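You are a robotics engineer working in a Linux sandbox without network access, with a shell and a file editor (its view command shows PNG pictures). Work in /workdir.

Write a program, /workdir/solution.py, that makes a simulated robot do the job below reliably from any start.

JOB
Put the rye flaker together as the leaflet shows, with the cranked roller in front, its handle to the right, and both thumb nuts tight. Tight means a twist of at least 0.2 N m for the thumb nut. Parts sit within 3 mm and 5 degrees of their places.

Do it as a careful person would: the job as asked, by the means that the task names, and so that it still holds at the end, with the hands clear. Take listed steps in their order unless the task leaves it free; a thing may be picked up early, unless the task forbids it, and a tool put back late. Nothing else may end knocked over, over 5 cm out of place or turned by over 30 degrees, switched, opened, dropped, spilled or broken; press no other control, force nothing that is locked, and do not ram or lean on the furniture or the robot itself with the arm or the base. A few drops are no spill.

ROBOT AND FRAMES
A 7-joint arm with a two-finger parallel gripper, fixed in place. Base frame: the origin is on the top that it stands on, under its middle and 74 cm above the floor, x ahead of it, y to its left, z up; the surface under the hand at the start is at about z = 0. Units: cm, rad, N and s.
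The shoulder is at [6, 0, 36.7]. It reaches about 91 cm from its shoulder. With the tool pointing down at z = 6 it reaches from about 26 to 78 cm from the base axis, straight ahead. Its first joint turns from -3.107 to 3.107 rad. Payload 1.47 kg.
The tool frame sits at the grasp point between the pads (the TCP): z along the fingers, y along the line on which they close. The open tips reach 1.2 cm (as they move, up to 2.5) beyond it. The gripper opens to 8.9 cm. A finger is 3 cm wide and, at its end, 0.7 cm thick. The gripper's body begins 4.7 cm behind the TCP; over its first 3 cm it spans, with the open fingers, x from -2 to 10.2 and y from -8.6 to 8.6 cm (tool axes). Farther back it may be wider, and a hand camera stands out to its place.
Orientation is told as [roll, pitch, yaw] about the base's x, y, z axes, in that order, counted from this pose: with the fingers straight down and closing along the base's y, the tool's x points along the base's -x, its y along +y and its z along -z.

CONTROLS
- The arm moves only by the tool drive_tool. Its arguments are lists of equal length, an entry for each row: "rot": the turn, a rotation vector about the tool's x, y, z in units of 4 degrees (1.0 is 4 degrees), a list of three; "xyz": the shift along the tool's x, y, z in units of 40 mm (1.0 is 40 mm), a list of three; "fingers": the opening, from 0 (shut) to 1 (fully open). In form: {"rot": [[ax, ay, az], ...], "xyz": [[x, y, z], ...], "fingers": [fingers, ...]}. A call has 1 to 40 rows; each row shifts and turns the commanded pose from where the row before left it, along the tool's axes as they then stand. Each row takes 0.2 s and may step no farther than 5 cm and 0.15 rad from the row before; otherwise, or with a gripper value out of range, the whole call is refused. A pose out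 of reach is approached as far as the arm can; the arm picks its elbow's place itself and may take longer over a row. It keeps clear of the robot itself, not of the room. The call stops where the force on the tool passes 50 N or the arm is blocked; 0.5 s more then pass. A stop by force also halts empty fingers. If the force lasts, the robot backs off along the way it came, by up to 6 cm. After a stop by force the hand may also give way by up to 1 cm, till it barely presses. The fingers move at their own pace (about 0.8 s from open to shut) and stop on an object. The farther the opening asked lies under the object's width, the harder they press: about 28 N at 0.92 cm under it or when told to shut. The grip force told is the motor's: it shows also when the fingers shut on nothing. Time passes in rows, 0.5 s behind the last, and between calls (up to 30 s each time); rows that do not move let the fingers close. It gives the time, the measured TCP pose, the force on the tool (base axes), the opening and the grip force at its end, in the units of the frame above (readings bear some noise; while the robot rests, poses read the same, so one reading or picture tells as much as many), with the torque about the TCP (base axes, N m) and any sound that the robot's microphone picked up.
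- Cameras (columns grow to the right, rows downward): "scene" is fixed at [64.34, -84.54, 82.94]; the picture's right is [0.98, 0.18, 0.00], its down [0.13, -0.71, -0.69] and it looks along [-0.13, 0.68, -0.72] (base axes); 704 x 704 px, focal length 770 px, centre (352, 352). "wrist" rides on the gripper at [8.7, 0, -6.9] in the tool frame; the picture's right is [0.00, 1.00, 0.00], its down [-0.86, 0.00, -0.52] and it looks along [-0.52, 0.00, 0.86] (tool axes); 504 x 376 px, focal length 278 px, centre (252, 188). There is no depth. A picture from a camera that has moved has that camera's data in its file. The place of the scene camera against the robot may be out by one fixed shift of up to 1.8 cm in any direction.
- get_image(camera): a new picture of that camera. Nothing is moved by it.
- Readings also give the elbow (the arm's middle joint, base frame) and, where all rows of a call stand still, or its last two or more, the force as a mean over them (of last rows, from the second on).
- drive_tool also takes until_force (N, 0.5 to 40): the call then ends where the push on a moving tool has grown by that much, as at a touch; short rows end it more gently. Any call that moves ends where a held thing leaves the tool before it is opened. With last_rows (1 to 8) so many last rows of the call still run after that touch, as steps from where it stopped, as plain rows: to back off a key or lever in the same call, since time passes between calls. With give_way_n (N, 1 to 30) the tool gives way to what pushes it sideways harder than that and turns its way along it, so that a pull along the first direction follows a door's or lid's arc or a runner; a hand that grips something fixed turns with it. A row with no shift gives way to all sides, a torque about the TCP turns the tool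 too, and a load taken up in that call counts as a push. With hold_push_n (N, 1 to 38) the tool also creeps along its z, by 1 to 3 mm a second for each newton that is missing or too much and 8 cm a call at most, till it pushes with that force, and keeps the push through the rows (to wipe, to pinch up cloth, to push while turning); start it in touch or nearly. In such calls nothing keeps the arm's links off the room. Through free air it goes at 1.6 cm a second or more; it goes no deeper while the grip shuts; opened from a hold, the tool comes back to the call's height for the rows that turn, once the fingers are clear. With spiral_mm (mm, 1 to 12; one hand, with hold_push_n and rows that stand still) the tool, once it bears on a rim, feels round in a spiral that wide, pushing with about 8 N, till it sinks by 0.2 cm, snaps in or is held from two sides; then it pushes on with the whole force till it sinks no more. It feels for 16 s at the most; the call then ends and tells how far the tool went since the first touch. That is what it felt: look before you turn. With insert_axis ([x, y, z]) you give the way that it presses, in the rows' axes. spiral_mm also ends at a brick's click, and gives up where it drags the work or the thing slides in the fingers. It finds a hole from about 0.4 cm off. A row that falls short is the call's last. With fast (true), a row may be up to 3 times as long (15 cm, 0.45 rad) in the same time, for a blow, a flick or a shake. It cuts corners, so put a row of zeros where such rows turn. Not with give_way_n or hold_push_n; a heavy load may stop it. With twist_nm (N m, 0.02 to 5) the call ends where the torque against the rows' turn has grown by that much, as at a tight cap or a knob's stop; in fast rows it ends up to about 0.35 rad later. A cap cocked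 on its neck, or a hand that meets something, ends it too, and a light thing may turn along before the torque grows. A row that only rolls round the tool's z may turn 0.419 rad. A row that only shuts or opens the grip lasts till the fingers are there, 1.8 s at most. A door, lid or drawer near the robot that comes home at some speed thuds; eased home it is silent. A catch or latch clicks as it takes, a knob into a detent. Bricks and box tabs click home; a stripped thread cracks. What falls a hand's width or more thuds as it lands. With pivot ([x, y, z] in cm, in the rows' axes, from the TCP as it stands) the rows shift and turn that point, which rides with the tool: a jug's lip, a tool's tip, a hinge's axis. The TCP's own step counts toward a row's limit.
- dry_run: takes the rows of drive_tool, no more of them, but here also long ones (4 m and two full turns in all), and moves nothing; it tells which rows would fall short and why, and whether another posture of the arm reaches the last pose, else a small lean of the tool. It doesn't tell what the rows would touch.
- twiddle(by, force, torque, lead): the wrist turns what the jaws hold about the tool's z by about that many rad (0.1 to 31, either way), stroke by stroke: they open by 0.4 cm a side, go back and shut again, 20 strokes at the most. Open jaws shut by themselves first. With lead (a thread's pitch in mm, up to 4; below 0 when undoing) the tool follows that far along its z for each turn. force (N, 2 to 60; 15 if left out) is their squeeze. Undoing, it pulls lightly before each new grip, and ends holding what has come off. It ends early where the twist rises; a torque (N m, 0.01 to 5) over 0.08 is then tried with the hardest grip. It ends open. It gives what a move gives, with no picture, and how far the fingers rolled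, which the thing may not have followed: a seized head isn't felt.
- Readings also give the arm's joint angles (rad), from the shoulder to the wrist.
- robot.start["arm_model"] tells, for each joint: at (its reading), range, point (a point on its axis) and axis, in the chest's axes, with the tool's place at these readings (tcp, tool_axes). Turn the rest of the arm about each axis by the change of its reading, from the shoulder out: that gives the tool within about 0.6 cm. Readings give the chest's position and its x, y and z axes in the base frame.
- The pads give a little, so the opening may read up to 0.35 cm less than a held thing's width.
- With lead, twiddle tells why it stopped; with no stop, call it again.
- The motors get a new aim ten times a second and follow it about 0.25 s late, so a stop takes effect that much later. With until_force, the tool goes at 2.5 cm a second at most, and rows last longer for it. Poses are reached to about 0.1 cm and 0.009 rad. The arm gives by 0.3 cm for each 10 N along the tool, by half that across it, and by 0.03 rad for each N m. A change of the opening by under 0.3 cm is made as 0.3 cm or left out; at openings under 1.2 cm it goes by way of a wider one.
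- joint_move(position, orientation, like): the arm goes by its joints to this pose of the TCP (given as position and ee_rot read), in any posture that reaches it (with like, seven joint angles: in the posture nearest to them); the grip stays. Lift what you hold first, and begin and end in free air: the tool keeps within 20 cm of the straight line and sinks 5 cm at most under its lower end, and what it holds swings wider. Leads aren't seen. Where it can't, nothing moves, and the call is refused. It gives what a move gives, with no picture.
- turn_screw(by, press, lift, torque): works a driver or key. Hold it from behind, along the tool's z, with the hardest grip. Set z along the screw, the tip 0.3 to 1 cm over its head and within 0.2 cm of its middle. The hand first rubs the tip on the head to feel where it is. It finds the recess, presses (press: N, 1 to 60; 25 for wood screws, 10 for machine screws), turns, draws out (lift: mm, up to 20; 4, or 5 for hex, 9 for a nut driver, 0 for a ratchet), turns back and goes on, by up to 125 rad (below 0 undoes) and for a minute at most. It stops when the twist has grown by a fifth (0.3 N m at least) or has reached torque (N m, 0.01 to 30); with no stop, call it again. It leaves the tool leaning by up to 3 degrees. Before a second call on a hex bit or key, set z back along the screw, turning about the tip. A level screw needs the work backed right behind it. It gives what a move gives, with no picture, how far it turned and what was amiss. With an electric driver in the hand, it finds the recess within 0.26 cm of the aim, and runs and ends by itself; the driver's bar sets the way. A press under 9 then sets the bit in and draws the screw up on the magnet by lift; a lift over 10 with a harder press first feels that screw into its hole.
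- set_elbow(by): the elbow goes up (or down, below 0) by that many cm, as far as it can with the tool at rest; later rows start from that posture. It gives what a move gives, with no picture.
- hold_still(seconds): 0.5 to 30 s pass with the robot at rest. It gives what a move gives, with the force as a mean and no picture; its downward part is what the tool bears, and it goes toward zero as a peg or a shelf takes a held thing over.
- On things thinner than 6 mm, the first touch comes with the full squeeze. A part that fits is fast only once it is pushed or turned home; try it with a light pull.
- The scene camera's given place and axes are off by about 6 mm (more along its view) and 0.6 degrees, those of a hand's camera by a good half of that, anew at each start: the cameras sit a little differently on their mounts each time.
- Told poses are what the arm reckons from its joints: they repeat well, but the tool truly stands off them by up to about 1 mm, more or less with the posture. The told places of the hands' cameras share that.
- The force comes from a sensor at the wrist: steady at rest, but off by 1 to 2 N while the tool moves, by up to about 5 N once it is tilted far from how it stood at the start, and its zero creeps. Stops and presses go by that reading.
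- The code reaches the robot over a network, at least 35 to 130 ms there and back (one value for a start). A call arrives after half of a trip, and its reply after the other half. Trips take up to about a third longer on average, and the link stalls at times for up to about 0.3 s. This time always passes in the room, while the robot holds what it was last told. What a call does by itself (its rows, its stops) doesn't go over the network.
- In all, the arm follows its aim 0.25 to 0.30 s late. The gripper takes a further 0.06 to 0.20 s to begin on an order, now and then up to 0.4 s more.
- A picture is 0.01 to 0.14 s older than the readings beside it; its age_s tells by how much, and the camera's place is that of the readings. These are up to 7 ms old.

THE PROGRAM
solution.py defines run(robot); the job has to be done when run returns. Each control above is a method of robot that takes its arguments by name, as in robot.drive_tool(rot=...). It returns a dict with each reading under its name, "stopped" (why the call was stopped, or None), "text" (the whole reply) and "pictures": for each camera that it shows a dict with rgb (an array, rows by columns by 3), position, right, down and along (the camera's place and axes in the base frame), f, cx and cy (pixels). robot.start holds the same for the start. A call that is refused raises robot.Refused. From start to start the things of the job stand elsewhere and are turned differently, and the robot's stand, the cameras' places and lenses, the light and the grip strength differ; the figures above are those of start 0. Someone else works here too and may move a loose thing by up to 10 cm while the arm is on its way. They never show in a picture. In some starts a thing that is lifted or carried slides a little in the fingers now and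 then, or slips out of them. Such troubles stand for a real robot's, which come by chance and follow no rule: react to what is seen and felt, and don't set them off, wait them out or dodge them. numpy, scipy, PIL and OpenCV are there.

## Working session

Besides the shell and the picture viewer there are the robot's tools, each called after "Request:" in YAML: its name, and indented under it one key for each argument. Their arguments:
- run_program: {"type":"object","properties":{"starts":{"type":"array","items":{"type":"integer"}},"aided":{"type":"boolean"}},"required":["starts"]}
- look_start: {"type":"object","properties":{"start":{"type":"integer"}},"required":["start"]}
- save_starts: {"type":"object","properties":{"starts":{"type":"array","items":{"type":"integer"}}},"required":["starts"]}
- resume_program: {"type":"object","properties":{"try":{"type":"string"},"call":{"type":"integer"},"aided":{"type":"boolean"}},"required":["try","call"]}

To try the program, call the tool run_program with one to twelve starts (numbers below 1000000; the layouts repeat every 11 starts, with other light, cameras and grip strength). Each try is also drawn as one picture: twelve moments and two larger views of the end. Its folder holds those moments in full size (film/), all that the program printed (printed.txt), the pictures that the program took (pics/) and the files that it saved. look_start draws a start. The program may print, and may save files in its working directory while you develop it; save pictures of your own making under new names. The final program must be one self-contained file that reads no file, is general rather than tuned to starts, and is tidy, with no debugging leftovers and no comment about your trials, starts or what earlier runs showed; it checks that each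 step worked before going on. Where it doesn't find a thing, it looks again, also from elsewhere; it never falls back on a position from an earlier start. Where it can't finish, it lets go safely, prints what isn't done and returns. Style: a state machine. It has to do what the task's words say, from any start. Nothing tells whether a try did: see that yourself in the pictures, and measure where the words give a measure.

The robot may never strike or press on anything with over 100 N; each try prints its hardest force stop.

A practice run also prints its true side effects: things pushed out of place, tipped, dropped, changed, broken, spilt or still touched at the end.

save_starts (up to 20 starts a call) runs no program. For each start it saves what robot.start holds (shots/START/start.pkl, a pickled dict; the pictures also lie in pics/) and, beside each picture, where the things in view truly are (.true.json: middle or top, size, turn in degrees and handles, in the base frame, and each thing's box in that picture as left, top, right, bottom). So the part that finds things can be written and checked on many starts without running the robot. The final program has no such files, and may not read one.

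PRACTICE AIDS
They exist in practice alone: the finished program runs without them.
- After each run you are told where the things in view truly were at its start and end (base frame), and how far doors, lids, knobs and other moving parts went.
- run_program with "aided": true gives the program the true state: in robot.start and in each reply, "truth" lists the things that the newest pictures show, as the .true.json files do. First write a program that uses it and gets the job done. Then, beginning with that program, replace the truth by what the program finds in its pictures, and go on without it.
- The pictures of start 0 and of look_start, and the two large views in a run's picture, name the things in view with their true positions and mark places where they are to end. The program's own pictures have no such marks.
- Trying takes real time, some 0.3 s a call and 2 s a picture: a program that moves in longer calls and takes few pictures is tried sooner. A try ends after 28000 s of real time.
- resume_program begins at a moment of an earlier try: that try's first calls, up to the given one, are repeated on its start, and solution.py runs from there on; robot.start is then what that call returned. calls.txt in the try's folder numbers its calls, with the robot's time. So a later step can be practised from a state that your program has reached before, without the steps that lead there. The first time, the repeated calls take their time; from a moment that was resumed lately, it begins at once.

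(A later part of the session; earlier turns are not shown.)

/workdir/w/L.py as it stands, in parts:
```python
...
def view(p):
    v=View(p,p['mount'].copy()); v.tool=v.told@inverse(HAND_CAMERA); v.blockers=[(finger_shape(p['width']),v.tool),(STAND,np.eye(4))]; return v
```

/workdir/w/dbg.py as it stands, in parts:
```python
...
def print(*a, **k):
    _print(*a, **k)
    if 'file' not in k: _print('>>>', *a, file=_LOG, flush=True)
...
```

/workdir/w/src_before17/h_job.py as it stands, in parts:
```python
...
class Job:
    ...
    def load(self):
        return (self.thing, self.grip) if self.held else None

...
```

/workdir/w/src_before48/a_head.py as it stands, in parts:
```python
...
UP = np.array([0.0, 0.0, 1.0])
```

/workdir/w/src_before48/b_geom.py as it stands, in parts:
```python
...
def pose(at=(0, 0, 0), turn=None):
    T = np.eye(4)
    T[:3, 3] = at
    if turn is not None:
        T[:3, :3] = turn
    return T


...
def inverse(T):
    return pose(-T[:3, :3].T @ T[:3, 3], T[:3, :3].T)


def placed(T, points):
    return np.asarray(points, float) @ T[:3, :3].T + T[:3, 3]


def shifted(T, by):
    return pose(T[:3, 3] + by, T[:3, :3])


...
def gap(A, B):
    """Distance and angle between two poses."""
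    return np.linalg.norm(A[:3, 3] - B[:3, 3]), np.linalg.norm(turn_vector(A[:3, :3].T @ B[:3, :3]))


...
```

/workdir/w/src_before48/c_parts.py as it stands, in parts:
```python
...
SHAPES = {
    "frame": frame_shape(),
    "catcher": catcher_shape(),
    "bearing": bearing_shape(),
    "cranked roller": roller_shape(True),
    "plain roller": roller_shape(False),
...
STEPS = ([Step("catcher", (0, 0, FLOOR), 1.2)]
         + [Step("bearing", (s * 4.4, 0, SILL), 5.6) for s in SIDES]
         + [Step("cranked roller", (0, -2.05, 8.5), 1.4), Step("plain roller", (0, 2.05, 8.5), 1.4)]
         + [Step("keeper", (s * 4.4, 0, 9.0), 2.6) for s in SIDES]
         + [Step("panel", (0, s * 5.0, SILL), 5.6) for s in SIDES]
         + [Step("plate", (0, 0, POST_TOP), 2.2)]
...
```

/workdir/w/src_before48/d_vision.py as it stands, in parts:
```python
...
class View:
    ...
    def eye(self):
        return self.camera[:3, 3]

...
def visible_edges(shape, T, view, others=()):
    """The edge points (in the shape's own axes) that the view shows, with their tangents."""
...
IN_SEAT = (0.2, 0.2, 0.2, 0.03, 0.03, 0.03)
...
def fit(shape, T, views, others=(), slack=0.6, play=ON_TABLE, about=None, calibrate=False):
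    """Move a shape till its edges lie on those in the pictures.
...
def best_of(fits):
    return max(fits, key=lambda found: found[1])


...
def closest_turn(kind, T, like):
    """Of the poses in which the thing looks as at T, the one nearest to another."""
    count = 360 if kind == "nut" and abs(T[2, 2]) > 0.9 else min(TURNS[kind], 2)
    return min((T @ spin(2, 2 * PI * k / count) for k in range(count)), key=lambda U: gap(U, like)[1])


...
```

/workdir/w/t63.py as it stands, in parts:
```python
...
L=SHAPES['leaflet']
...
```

```bash
cd /workdir; r=048_start103; n=$(grep -n "hopper does not sit" runs/$r/log.txt | head -1 | cut -d: -f1); sed -n "$((n-95)),$((n+75))p" runs/$r/log.txt | grep -v "SWEEP\|fit None" | cut -c1-200
```

```text
493 drive 23  t 1045.5 [52.57 10.84 15.36] F [ 0.5 -0.6 -0.1] w 3.75 0.0 q   
494 drive 1  t 1046.4 [52.58 10.82 15.35] F [ 0.2 -0.7 -0.1] w 3.75 0.0 q   
495 drive 1  t 1047.7 [52.68 10.82 15.37] F [ 3.3 -0.7  0.2] w 2.59 27.5 q   
496 drive 2  t 1048.8 [52.68 10.82 15.37] F [ 3.  -0.6  0. ] w 2.59 27.7 q   
497 drive 22 {'twist_nm': 0.22} t 1050.4 [52.67 10.8  15.35] F [ 0.7 -1.   1.1] w 2.59 27.7 q  stopped in row 5: the torque grew by the amount asked; the commanded pose is now the measu 
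498 drive 3 {'twist_nm': 0.32} t 1052.1 [52.72 10.86 15.34] F [ 1.  -0.3  0.4] w 2.59 27.8 q   
499 drive 1  t 1053.4 [52.72 10.86 15.33] F [0.2 0.2 0.2] w 3.75 0.0 q   
500 drive 1  t 1054.3 [52.72 10.86 15.34] F [0.3 0.1 0.1] w 3.75 0.0 q   
501 drive 7  t 1056.4 [52.69 10.86 15.34] F [ 0.6 -0.3 -0.2] w 3.75 0.0 q   
502 drive 1  t 1057.3 [52.61 10.85 15.36] F [ 0.3 -0.2  0.3] w 3.75 0.1 q   
503 drive 1  t 1058.6 [52.67 10.87 15.41] F [2.7 0.1 0.2] w 2.57 28.0 q   
504 drive 2  t 1059.7 [52.67 10.87 15.41] F [ 2.4 -0.1  0.1] w 2.57 27.8 q   
505 drive 22 {'twist_nm': 0.22} t 1060.8 [52.67 10.84 15.41] F [ 1.2 -1.8  1.1] w 2.57 28.3 q  stopped in row 3: the torque grew by the amount asked; the commanded pose is now the measu 
506 drive 3 {'twist_nm': 0.32} t 1062.5 [52.73 10.98 15.39] F [ 3.8 -0.4 -0.2] w 2.57 27.8 q   
507 drive 1  t 1063.6 [52.65 10.87 15.4 ] F [ 0.1 -0.3 -0.2] w 3.75 0.1 q   
508 drive 1  t 1064.5 [52.66 10.87 15.41] F [ 0.3 -0.3  0.1] w 3.75 0.0 q   
509 drive 1  t 1065.9 [52.66 10.87 15.41] F [ 0.2 -0.3  0.3] w 3.43 0.1 q   
510 drive 1  t 1066.8 [52.66 10.87 15.41] F [ 0.3 -0.3  0.1] w 3.43 0.1 q   
511 drive 7  t 1069.0 [52.65 10.88 22.41] F [ 0.1 -0.2 -0.2] w 3.43 0.1 q   
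== check nut nut
512 picture 103
    fit frame score 0.77 d [-0.01 -0.03 -0.  ] r [ 0.   0.  -0.1]
    frame True [53.52  4.05 -0.02] 49.02 
    fit nut score 0.89 d [ 0.01 -0.01 -0.05] r [-0.34  0.15 -0.  ]
    fit nut score 0.69 d [ 0.08  0.05 -0.17] r [-0.81 -0.19  0.  ]
    fit nut score 0.45 d [ 0.01  0.05 -0.02] r [-0.49  0.14  0.  ]
    fit nut score 0.46 d [ 0.11  0.12 -0.09] r [-0.67 -0.   -0.  ]
    fit nut score 0.34 d [-0.11  0.26 -0.01] r [-0.36 -0.15 -0.  ]
    fit nut score 0.31 d [-0.04  0.28 -0.02] r [-0.91  0.43 -0.  ]
    in_seat nut True 
== plan hopper nut
    grip tilt 19 w 5.5 cost 1.05 park False at [ 20.68 -17.78  -0.02]
== reach hopper hopper
513 drive 1  t 1071.5 [52.65 10.89 22.39] F [ 0.1 -0.1 -0.1] w 7.59 0.1 q   
514 joint 0  t 1074.1 [ 22.68 -19.63  13.78] F [ 0.5 -0.5  0.1] w 7.59 0.0 q [-0.6 -0.  -0.3  2.7 -0.1  0.8 -0. ]  
515 picture 104
    among hopper 0.73 [ 20.64 -17.51  -0.  ] up 1.00
    measure hopper True [-0.06  0.27  0.  ] 0.1 
== take hopper hopper
516 drive 1  t 1076.0 [ 22.23 -19.02  12.37] F [ 0.5 -0.6  0.1] w 7.59 0.1 q   
517 drive 4 {'until_force': 5.0} t 1077.5 [ 21.86 -18.64  10.99] F [ 1.1 -0.7  0. ] w 7.59 0.1 q   
518 picture 105
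    fit hopper score 0.54 d [ 0.01  0.15 -0.1 ] r [ 0.04 -0.46 -0.28]
519 drive 8 {'until_force': 5.0} t 1080.0 [ 20.88 -17.67   7.22] F [ 0.4 -0.1  0.2] w 7.59 0.0 q   
520 drive 1  t 1081.3 [ 20.87 -17.67   7.23] F [ 0.5 -0.4 -0.1] w 5.59 28.4 q   
521 drive 2  t 1082.4 [ 20.87 -17.67   7.23] F [ 0.5 -0.4  0. ] w 5.59 28.1 q   
522 picture 106
    fit hopper score 0.49 d [ 0.09 -0.01 -0.03] r [0.03 0.35 0.  ]
523 drive 3  t 1084.0 [ 20.86 -17.61   9.44] F [ 0.5  0.  -1.1] w 5.59 27.8 q   
== carry hopper hopper
524 drive 5  t 1086.1 [ 20.85 -17.61  19.53] F [ 0.5 -0.6 -0.7] w 5.59 27.9 q   
525 joint 0  t 1088.8 [53.75  3.61 23.51] F [ 0.8  0.  -0.5] w 5.59 28.1 q [-0.1  0.3  0.1  1.9  0.2  1.2  0.6]  
526 drive 2  t 1090.7 [53.76  3.8  22.48] F [ 0.9 -0.2 -1. ] w 5.59 28.0 q   
== align hopper hopper
527 drive 3  t 1092.0 [53.76  3.78 22.54] F [ 0.9 -0.1 -1. ] w 5.59 28.0 q   
528 picture 107
    hold  
    fit frame score 0.00 d [0. 0. 0.] r [0. 0. 0.]
    frame True [53.52  4.05 -0.02] 49.02 
529 drive 3  t 1095.6 [53.78  3.93 22.12] F [ 0.8 -0.4 -1.3] w 5.59 28.1 q   
530 picture 108
    hold  
    fit frame score 0.00 d [0. 0. 0.] r [0. 0. 0.]
    frame True [53.52  4.05 -0.02] 49.02 
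531 drive 3  t 1099.2 [53.79  3.96 21.76] F [ 0.9 -0.4 -0.9] w 5.59 27.9 q   
   cpu 4.1
== insert hopper hopper
532 drive 7 {'until_force': 4.0} t 1100.7 [53.78  4.01 20.76] F [ 0.5 -0.2 -0.8] w 5.59 27.8 q  stopped in row 4: the force on the tool changed by as much as was asked; the commanded pos 
533 drive 3  t 1102.0 [53.78  4.   20.68] F [-0.6  0.2 -0.6] w 5.59 28.1 q   
534 drive 1  t 1103.1 [53.76  3.96 20.87] F [ 0.9 -0.7 -1. ] w 5.59 28.0 q   
535 drive 5 {'until_force': 4.0} t 1104.8 [53.74  3.96 19.65] F [ 0.5 -0.2  0.9] w 5.59 27.6 q  stopped in row 5: the force on the tool changed by as much as was asked; the commanded pos 
536 drive 1  t 1106.0 [53.74  3.96 19.65] F [ 0.9 -0.3  0.2] w 6.45 0.1 q   
537 drive 1  t 1106.9 [53.74  3.96 19.65] F [ 0.9 -0.3  0.4] w 6.45 0.1 q   
538 drive 7  t 1109.0 [53.73  3.93 26.66] F [ 0.7 -0.1  0.1] w 6.45 0.0 q   
== check hopper hopper
539 picture 109
    fit frame score 0.00 d [0. 0. 0.] r [0. 0. 0.]
    frame True [53.52  4.05 -0.02] 49.02 
    fit hopper score 0.59 d [ 0.05  0.29 -0.24] r [ 0.59  0.02 -0.24]
    fit hopper score 0.61 d [ 0.    0.07 -0.53] r [-0.21  0.36 -0.1 ]
    fit hopper score 0.23 d [-0.12 -0.05  0.07] r [-0.23 -0.07  1.06]
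    fit hopper score 0.34 d [0.01 0.28 0.22] r [ 1.16  0.28 -0.2 ]
    fit hopper score 0.35 d [ 0.    0.06 -0.18] r [-0.78  0.8   0.26]
    fit hopper score 0.32 d [-0.04  0.07 -0.18] r [-0.44  0.56 -1.14]
    in_seat hopper False 
>>> trouble: the hopper does not sit in its seat
== recover hopper hopper
540 drive 1  t 1110.3 [53.73  3.94 26.64] F [1.  0.1 0.1] w 6.45 0.1 q   
== plan hopper hopper
    grip tilt 0 w 5.5 cost 0.00 park False at [53.34  4.27 12.14]
== reach hopper hopper
541 drive 1  t 1111.9 [53.73  3.94 26.64] F [ 0.9  0.  -0.2] w 7.56 0.1 q   
542 joint 0  t 1113.4 [53.47  4.2  26.04] F [ 0.5 -0.5  0. ] w 7.56 0.1 q [0.  0.1 0.  2.1 0.  0.9 0.8]  
543 picture 110
    fit frame score 0.96 d [-0.04 -0.04 -0.  ] r [ 0.   -0.   -0.18]
    frame True [53.52  4.05 -0.02] 49.02 
    measure frame True [0. 0. 0.] 0.0 
    fit hopper score 0.70 d [ 0.03 -0.04 -0.05] r [ 0.58 -0.36  0.11]
    fit hopper score 0.66 d [-0.02 -0.1  -0.  ] r [ 0.02 -0.    0.  ]
    measure hopper True [ 0.07 -0.08 -0.  ] 0.0 
== take hopper hopper
544 drive 1  t 1114.8 [53.51  4.1  24.48] F [ 0.2 -0.4  0. ] w 7.56 0.0 q   
545 drive 4 {'until_force': 5.0} t 1116.3 [53.59  4.15 22.89] F [ 0.6 -0.4  0. ] w 7.56 0.1 q   
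546 picture 111
    fit hopper score 0.65 d [ 0.01 -0.25  0.25] r [-1.61  0.05  0.15]
547 drive 8 {'until_force': 5.0} t 1118.8 [53.49  4.22 18.91] F [ 0.4 -0.1  0.4] w 7.56 0.1 q   
548 drive 1  t 1120.2 [53.49  4.22 18.93] F [ 0.7 -0.2  0.3] w 5.59 28.1 q   
549 drive 2  t 1121.2 [53.49  4.23 18.93] F [ 0.8 -0.2  0.6] w 5.59 27.5 q   
550 picture 112
    fit hopper score 0.62 d [-0.07 -0.02 -0.05] r [-0.01 -0.34  0.07]
551 drive 5 {'until_force': 10.0} t 1123.3 [53.5   4.22 21.05] F [ 0.2 -0.3 -1.1] w 5.59 27.9 q   
== carry hopper hopper
552 drive 1  t 1124.4 [53.5   4.24 23.05] F [ 0.8 -0.1  0.3] w 5.0 1.8 q   
553 joint 0  t 1125.0 [53.5   4.23 23.04] F [ 0.2  0.1 -0.1] w 4.35 0.0 q [0.  0.2 0.  2.2 0.  0.8 0.8] the held thing left the tool; the commanded pose is now the measured one 
>>> trouble: the hopper has left the fingers
== recover hopper hopper
554 drive 1  t 1126.8 [53.5   4.23 23.04] F [ 0.2  0.  -0.1] w 6.45 0.2 q   
== plan hopper hopper
    grip tilt 0 w 5.5 cost 0.00 park False at [53.4   4.19 12.14]
== find hopper hopper
555 drive 1  t 1128.1 [53.5   4.23 23.04] F [ 0.5 -0.2 -0.1] w 8.83 0.0 q   
556 joint 0  t 1130.0 [57.82  4.56 26.38] F [ 0.7 -0.2 -0.1] w 8.83 0.1 q [0.1 0.2 0.  2.1 0.  0.8 0. ]  
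557 picture 113
558 drive 1  t 1131.0 [57.7   4.62 26.38] F [ 0.8  0.  -0.1] w 8.83 0.0 q   
559 joint 0  t 1133.8 [53.72  0.04 26.32] F [ 0.9 -0.1  0. ] w 8.83 0.1 q [ 0.2  0.1 -0.1  2.1 -0.1  0.9  1.6]  
560 picture 114
561 drive 1  t 1134.8 [53.74  0.03 26.34] F [0.6 0.  0. ] w 8.83 0.0 q   
562 joint 0  t 1139.5 [52.99  8.42 26.3 ] F [ 0.4 -0.1 -0.4] w 8.83 0.0 q [ 0.   0.1  0.1  2.1  0.1  0.9 -1.6]  
563 picture 115
    among hopper 0.29 [ 48.72 -12.6    1.45] up 0.25
564 drive 1  t 1154.9 [52.99  8.41 26.3 ] F [ 0.5 -0.5 -0.1] w 8.83 0.1 q   
565 joint 0  t 1158.8 [53.93 -0.49 35.14] F [0.1 0.  0. ] w 8.83 0.1 q [ 0.  -0.  -0.   2.  -0.1  1.1  0.9]  
566 picture 116
567 drive 1  t 1159.9 [53.94 -0.51 35.13] F [-0.1  0.  -0.1] w 8.83 0.2 q   
568 joint 0  t 1162.9 [53.82  3.06 35.18] F [ 0.2  0.  -0.1] w 8.83 0.0 q [ 0.1 -0.  -0.   2.   0.1  1.1 -0.9]  
569 picture 117
    among hopper 0.00 [0. 0. 0.] up 1.00
570 drive 1  t 1176.7 [53.81  3.03 35.17] F [ 0.4 -0.1  0. ] w 8.83 0.0 q   
571 joint 0  t 1179.7 [57.2   7.75 35.18] F [ 0.5 -0.6  0.1] w 8.83 0.0 q [ 0.2  0.1  0.   1.9 -0.1  1.1  0.9]  
572 picture 118
573 drive 1  t 1180.8 [57.2   7.78 35.14] F [ 0.5 -0.6  0.3] w 8.83 0.1 q   
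574 joint 0  t 1183.8 [56.57 11.21 35.12] F [ 0.8 -0.1  0.1] w 8.83 0.1 q [ 0.1  0.1  0.1  1.9  0.1  1.1 -0.9]  
575 picture 119
    among hopper 0.00 [0. 0. 0.] up 1.00
576 drive 1  t 1197.4 [56.57 11.19 35.13] F [ 0.8 -0.4 -0.1] w 8.83 0.0 q   
577 joint 0  t 1200.4 [69.73 -7.7  32.13] F [ 0.5 -0.6 -0.2] w 8.83 0.0 q [-0.1  0.6 -0.   1.3 -0.1  1.2  0.9]  
578 picture 120
579 drive 1  t 1201.5 [69.71 -7.68 32.16] F [ 0.6 -0.7 -0.2] w 8.83 0.1 q   
580 joint 0  t 1204.5 [70.07 -4.15 32.15] F [ 1.2 -0.7  0.1] w 8.83 0.1 q [-0.1  0.6  0.1  1.3  0.   1.2 -0.9]  
581 picture 121
```

```bash
cd /workdir; python3 w/show.py 048_start103 104,109,110,113,116,117 1.0; cp w/a.png w/b.png; python3 w/show.py 048_start103 104,109,110,113,116,117 1.0 raw; python3 -c "
import cv2,numpy as np
cv2.imwrite('/workdir/w/a.png',np.vstack([cv2.imread('/workdir/w/b.png'),cv2.imread('/workdir/w/a.png')]))"; grep -n "def hopper_shape" -A14 src/c_parts.py; sed -n 100,135p src/c_parts.py
```

```text
62:def hopper_shape():
63-    flare = loft(oblong(span(1.5), span(2.2), 1.7), oblong(span(2.77), span(4.57), 4.95))
64-    return Shape([box(1.5, 2.2, (0, 1.7)), flare] + walls((2.77, 4.57), (2.67, 4.47), (4.95, 7.2)))
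65-
66-
67-def rest_shape():
68-    solids = [box(5.6, 6.2, (0, 0.7))] + [box((s * 3.8, s * 5.0), 5.5, (0.7, 7.25)) for s in SIDES]
69-    for s, k, j in itertools.product(SIDES, repeat=3):
70-        solids.append(box((s * 3.8, s * 5.0), (k * 3.85 + j * 0.58, k * 3.85 + j * 1.2), (7.25, 7.95)))
71-    return Shape(solids)
72-
73-
74-def holder_shape():
75-    rails = [box(5.0, (k * 2.75 + j * 0.27, k * 2.75 + j * 1.07), (0.5, 2.1)) for k in SIDES for j in SIDES]
76-    return Shape([box(5.0, 4.5, (0, 0.5))] + rails)
                 [((0, 0, z), UP, 0.36) for z in (0, 1.6)], step=0.1),
    "hopper": hopper_shape(),
    "rest": rest_shape(),
    "holder": holder_shape(),
    "leaflet": leaflet_shape(),
}

COLOURS = {"frame": "wood", "rest": "wood", "holder": "wood", "leaflet": "pale", "catcher": "pale",
           "bearing": "bronze", "cranked roller": "pale", "plain roller": "pale", "keeper": "black",
           "panel": "green", "plate": "pale", "nut": "bronze", "hopper": "copper"}

# A spot of another colour that tells which way round a thing is.
MARKS = {"catcher": ("blue", (0, -7.0, 1.8)), "cranked roller": ("red", (9.4, 0, -5.85))}

# In how many turns about its z a thing looks the same.
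TURNS = dict.fromkeys(SHAPES, 2) | {"frame": 1, "leaflet": 1, "catcher": 1, "cranked roller": 1, "nut": 12}

# What a carrier holds at the start, and its slots.
CARRIED = {"rest": (("cranked roller", "plain roller"), [(0, s * 3.85, 7.8) for s in SIDES]),
           "holder": (("panel", "panel"), [(0, s * 2.75, 0.5) for s in SIDES])}
CARRIER = {kind: carrier for carrier, (kinds, _) in CARRIED.items() for kind in kinds}

# The other ways in which a part may come to lie: turned about its x or y by so many degrees, and
# how many times it has to be taken and turned from there till it is upright.
TIPPED = {"catcher": [(0, -90, 1), (1, 90, 2), (1, -90, 2), (1, 180, 2)],
          "bearing": [(1, 90, 1), (1, 180, 2)], "keeper": [(1, 90, 1)], "panel": [(0, 90, 1)],
          "cranked roller": [(0, 78.7, 1), (0, -78.7, 1)], "nut": [(1, 38, 1), (1, 90, 1), (1, 180, 2)],
          "hopper": [(1, 75.6, 1), (0, 64.4, 1), (0, 180, 2)]}


def resting(kind, turn):
    """The pose of a thing that rests on the table with this turn, its middle over the origin."""
    x, y, _ = placed(turn, SHAPES[kind].middle)
    return shifted(turn, (-x, -y, -placed(turn, SHAPES[kind].corners)[:, 2].min()))
```

View /workdir/w/a.png

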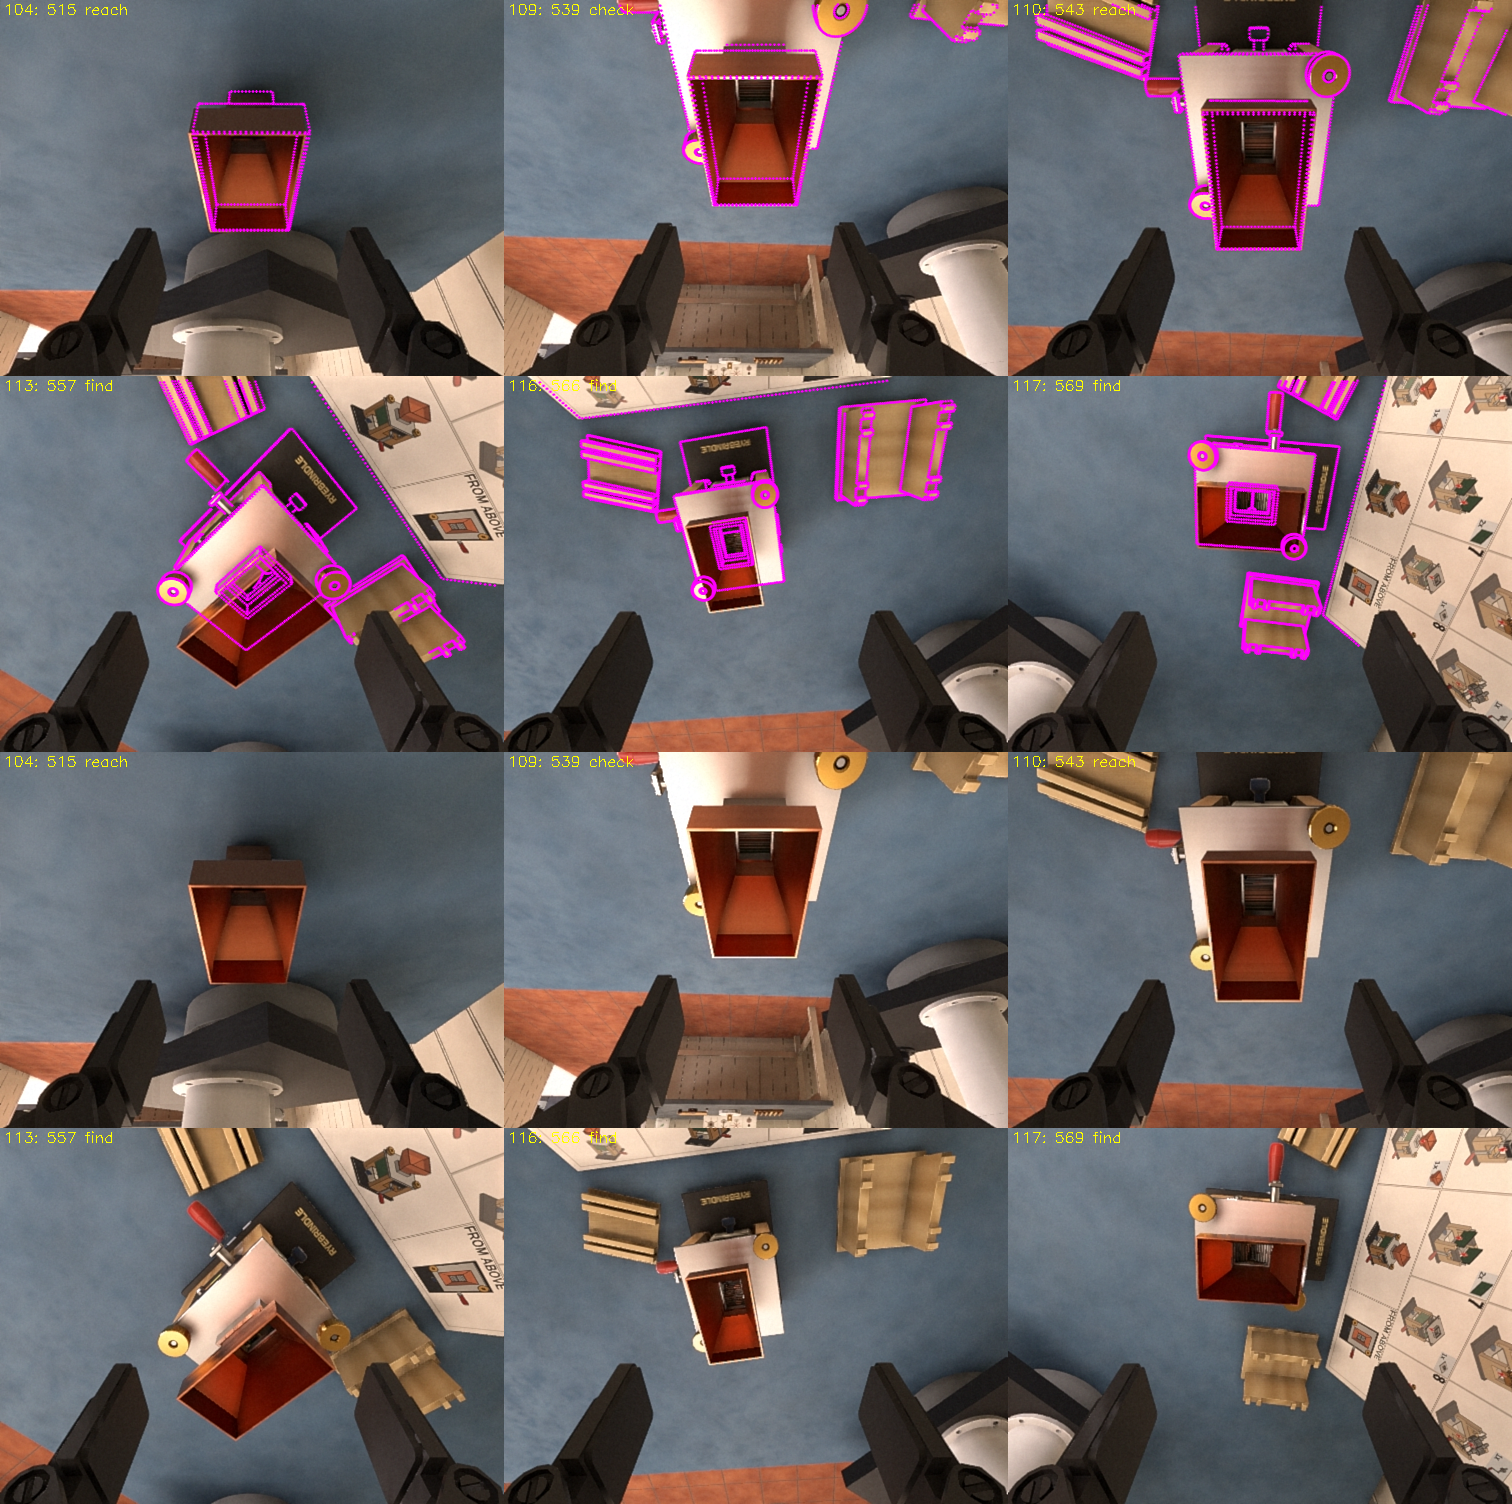

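```bash
cd /workdir; cat > w/t83.py <<'EOF'
exec(open('/workdir/w/L.py').read())
# in_seat variants on recorded check pictures; 'raised' = the seat is pretended to lie lower
out=[]
for r in sorted(glob.glob('/workdir/runs/04[678]_*/shots.pkl'))[int(sys.argv[1])::2]:
    run=r.split('/')[3]; sh=load(run+'/')
    for i,p in enumerate(sh):
        if p['state']!='check': continue
        things=p['things']; F=dict(things)['frame']; v=view(p)
        done=[(s,j) for s in STEPS for j,(k,T) in enumerate(things) if k==s.kind and np.linalg.norm(placed(F,s.seat)-T[:3,3])<.5]
        if not done: continue
        s,j=done[-1]; shape=SHAPES[s.kind]; others=[(SHAPES[k],T) for n,(k,T) in enumerate(things) if n!=j]
        fo=[(SHAPES[k],T) for k,T in things if k!='frame']
        if len(visible_edges(SHAPES['frame'],F,v,fo)[0])>=250:
            F2,sc=fit(SHAPES['frame'],F,[v],fo,0.35)
            if sc>0.45:
                D=F2@inverse(F); things=[(k,D@T if np.linalg.norm((T[:3,3]-F[:3,3])[:2])<8 else T) for k,T in things]; F=F2
                others=[(SHAPES[k],T) for n,(k,T) in enumerate(things) if n!=j]
        way,most=(-F[:3,1],4.0) if s.kind=='catcher' else (UP,2.0)
        for low in (0,0.5):
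            seat=shifted(closest_turn(s.kind,F@pose(s.seat),things[j][1]),-low*way)
            res={}
            for name,play in (('free',IN_SEAT),('tight',(0.03,0.03,0.2,0.03,0.03,0.01) if s.kind!='catcher' else (0.03,0.2,0.03,0.01,0.01,0.01))):
                res[name]=[(inverse(seat)@T,sc) for T,sc in (fit(shape,shifted(seat,far*way),[v],others,0.3,play,None if name=='free' else shifted(seat,far*way)) for far in np.arange(0,most,0.6))]
            out.append((run,i,s.kind,low,res))
pickle.dump(out,open('/workdir/w/seat%s.pkl'%sys.argv[1],'wb'))
EOF
(timeout 570 python3 w/t83.py 0 & timeout 570 python3 w/t83.py 1; wait)
cat > w/t84.py <<'EOF'
exec(open('/workdir/w/L.py').read())
out=sum((pickle.load(open('/workdir/w/seat%d.pkl'%k,'rb')) for k in (0,1)),[])
I=np.eye(4)
def judge(kind,T,sc):
    far,ang=gap(T,I); return sc>=0.4 and far<0.35 and (ang<0.07 or kind in ("cranked roller","plain roller","nut"))
rules={'old':lambda r:best_of([(r['free'][0][0],r['free'][0][1]+.08)]+r['free'][1:]),
 'byresult':lambda r:best_of((T,s+.08*(gap(T,I)[0]<.25)) for T,s in r['free']),
 'tight':lambda r:best_of((T,s+.08*(gap(T,I)[0]<.25)) for T,s in r['tight']),
 'tight.04':lambda r:best_of((T,s+.04*(gap(T,I)[0]<.25)) for T,s in r['tight']),
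 'both':lambda r:best_of((T,s+.06*(gap(T,I)[0]<.25)) for T,s in r['tight']+[(T,s-.06) for T,s in r['free']])}
for name,rule in rules.items():
    fn=[(run[1:3]+run[9:],i,k) for run,i,k,low,r in out if low==0 and not judge(k,*rule(r))]
    fp=collections.Counter(k for run,i,k,low,r in out if low and judge(k,*rule(r)))
    print(name,len(out)//2,'false alarms',fn,'missed',dict(fp))
EOF
python3 w/t84.py
```

```text
old 431 false alarms [('4794', 63, 'keeper'), ('48103', 109, 'hopper')] missed {'bearing': 64, 'cranked roller': 28, 'plain roller': 28, 'keeper': 65, 'panel': 68, 'nut': 67, 'hopper': 11, 'catcher': 20}
byresult 431 false alarms [('4794', 63, 'keeper')] missed {'bearing': 59, 'cranked roller': 27, 'plain roller': 27, 'keeper': 65, 'panel': 68, 'nut': 62, 'catcher': 19, 'hopper': 4}
tight 431 false alarms [('4893', 95, 'panel')] missed {'keeper': 64, 'panel': 68, 'plain roller': 12, 'hopper': 2, 'nut': 12, 'catcher': 17, 'bearing': 14}
tight.04 431 false alarms [('4893', 95, 'panel')] missed {'keeper': 47, 'panel': 64, 'plain roller': 10, 'hopper': 2, 'nut': 12, 'catcher': 10, 'bearing': 14}
both 431 false alarms [('4893', 95, 'panel')] missed {'cranked roller': 13, 'keeper': 62, 'panel': 66, 'nut': 46, 'plain roller': 23, 'hopper': 2, 'bearing': 33, 'catcher': 12}
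```

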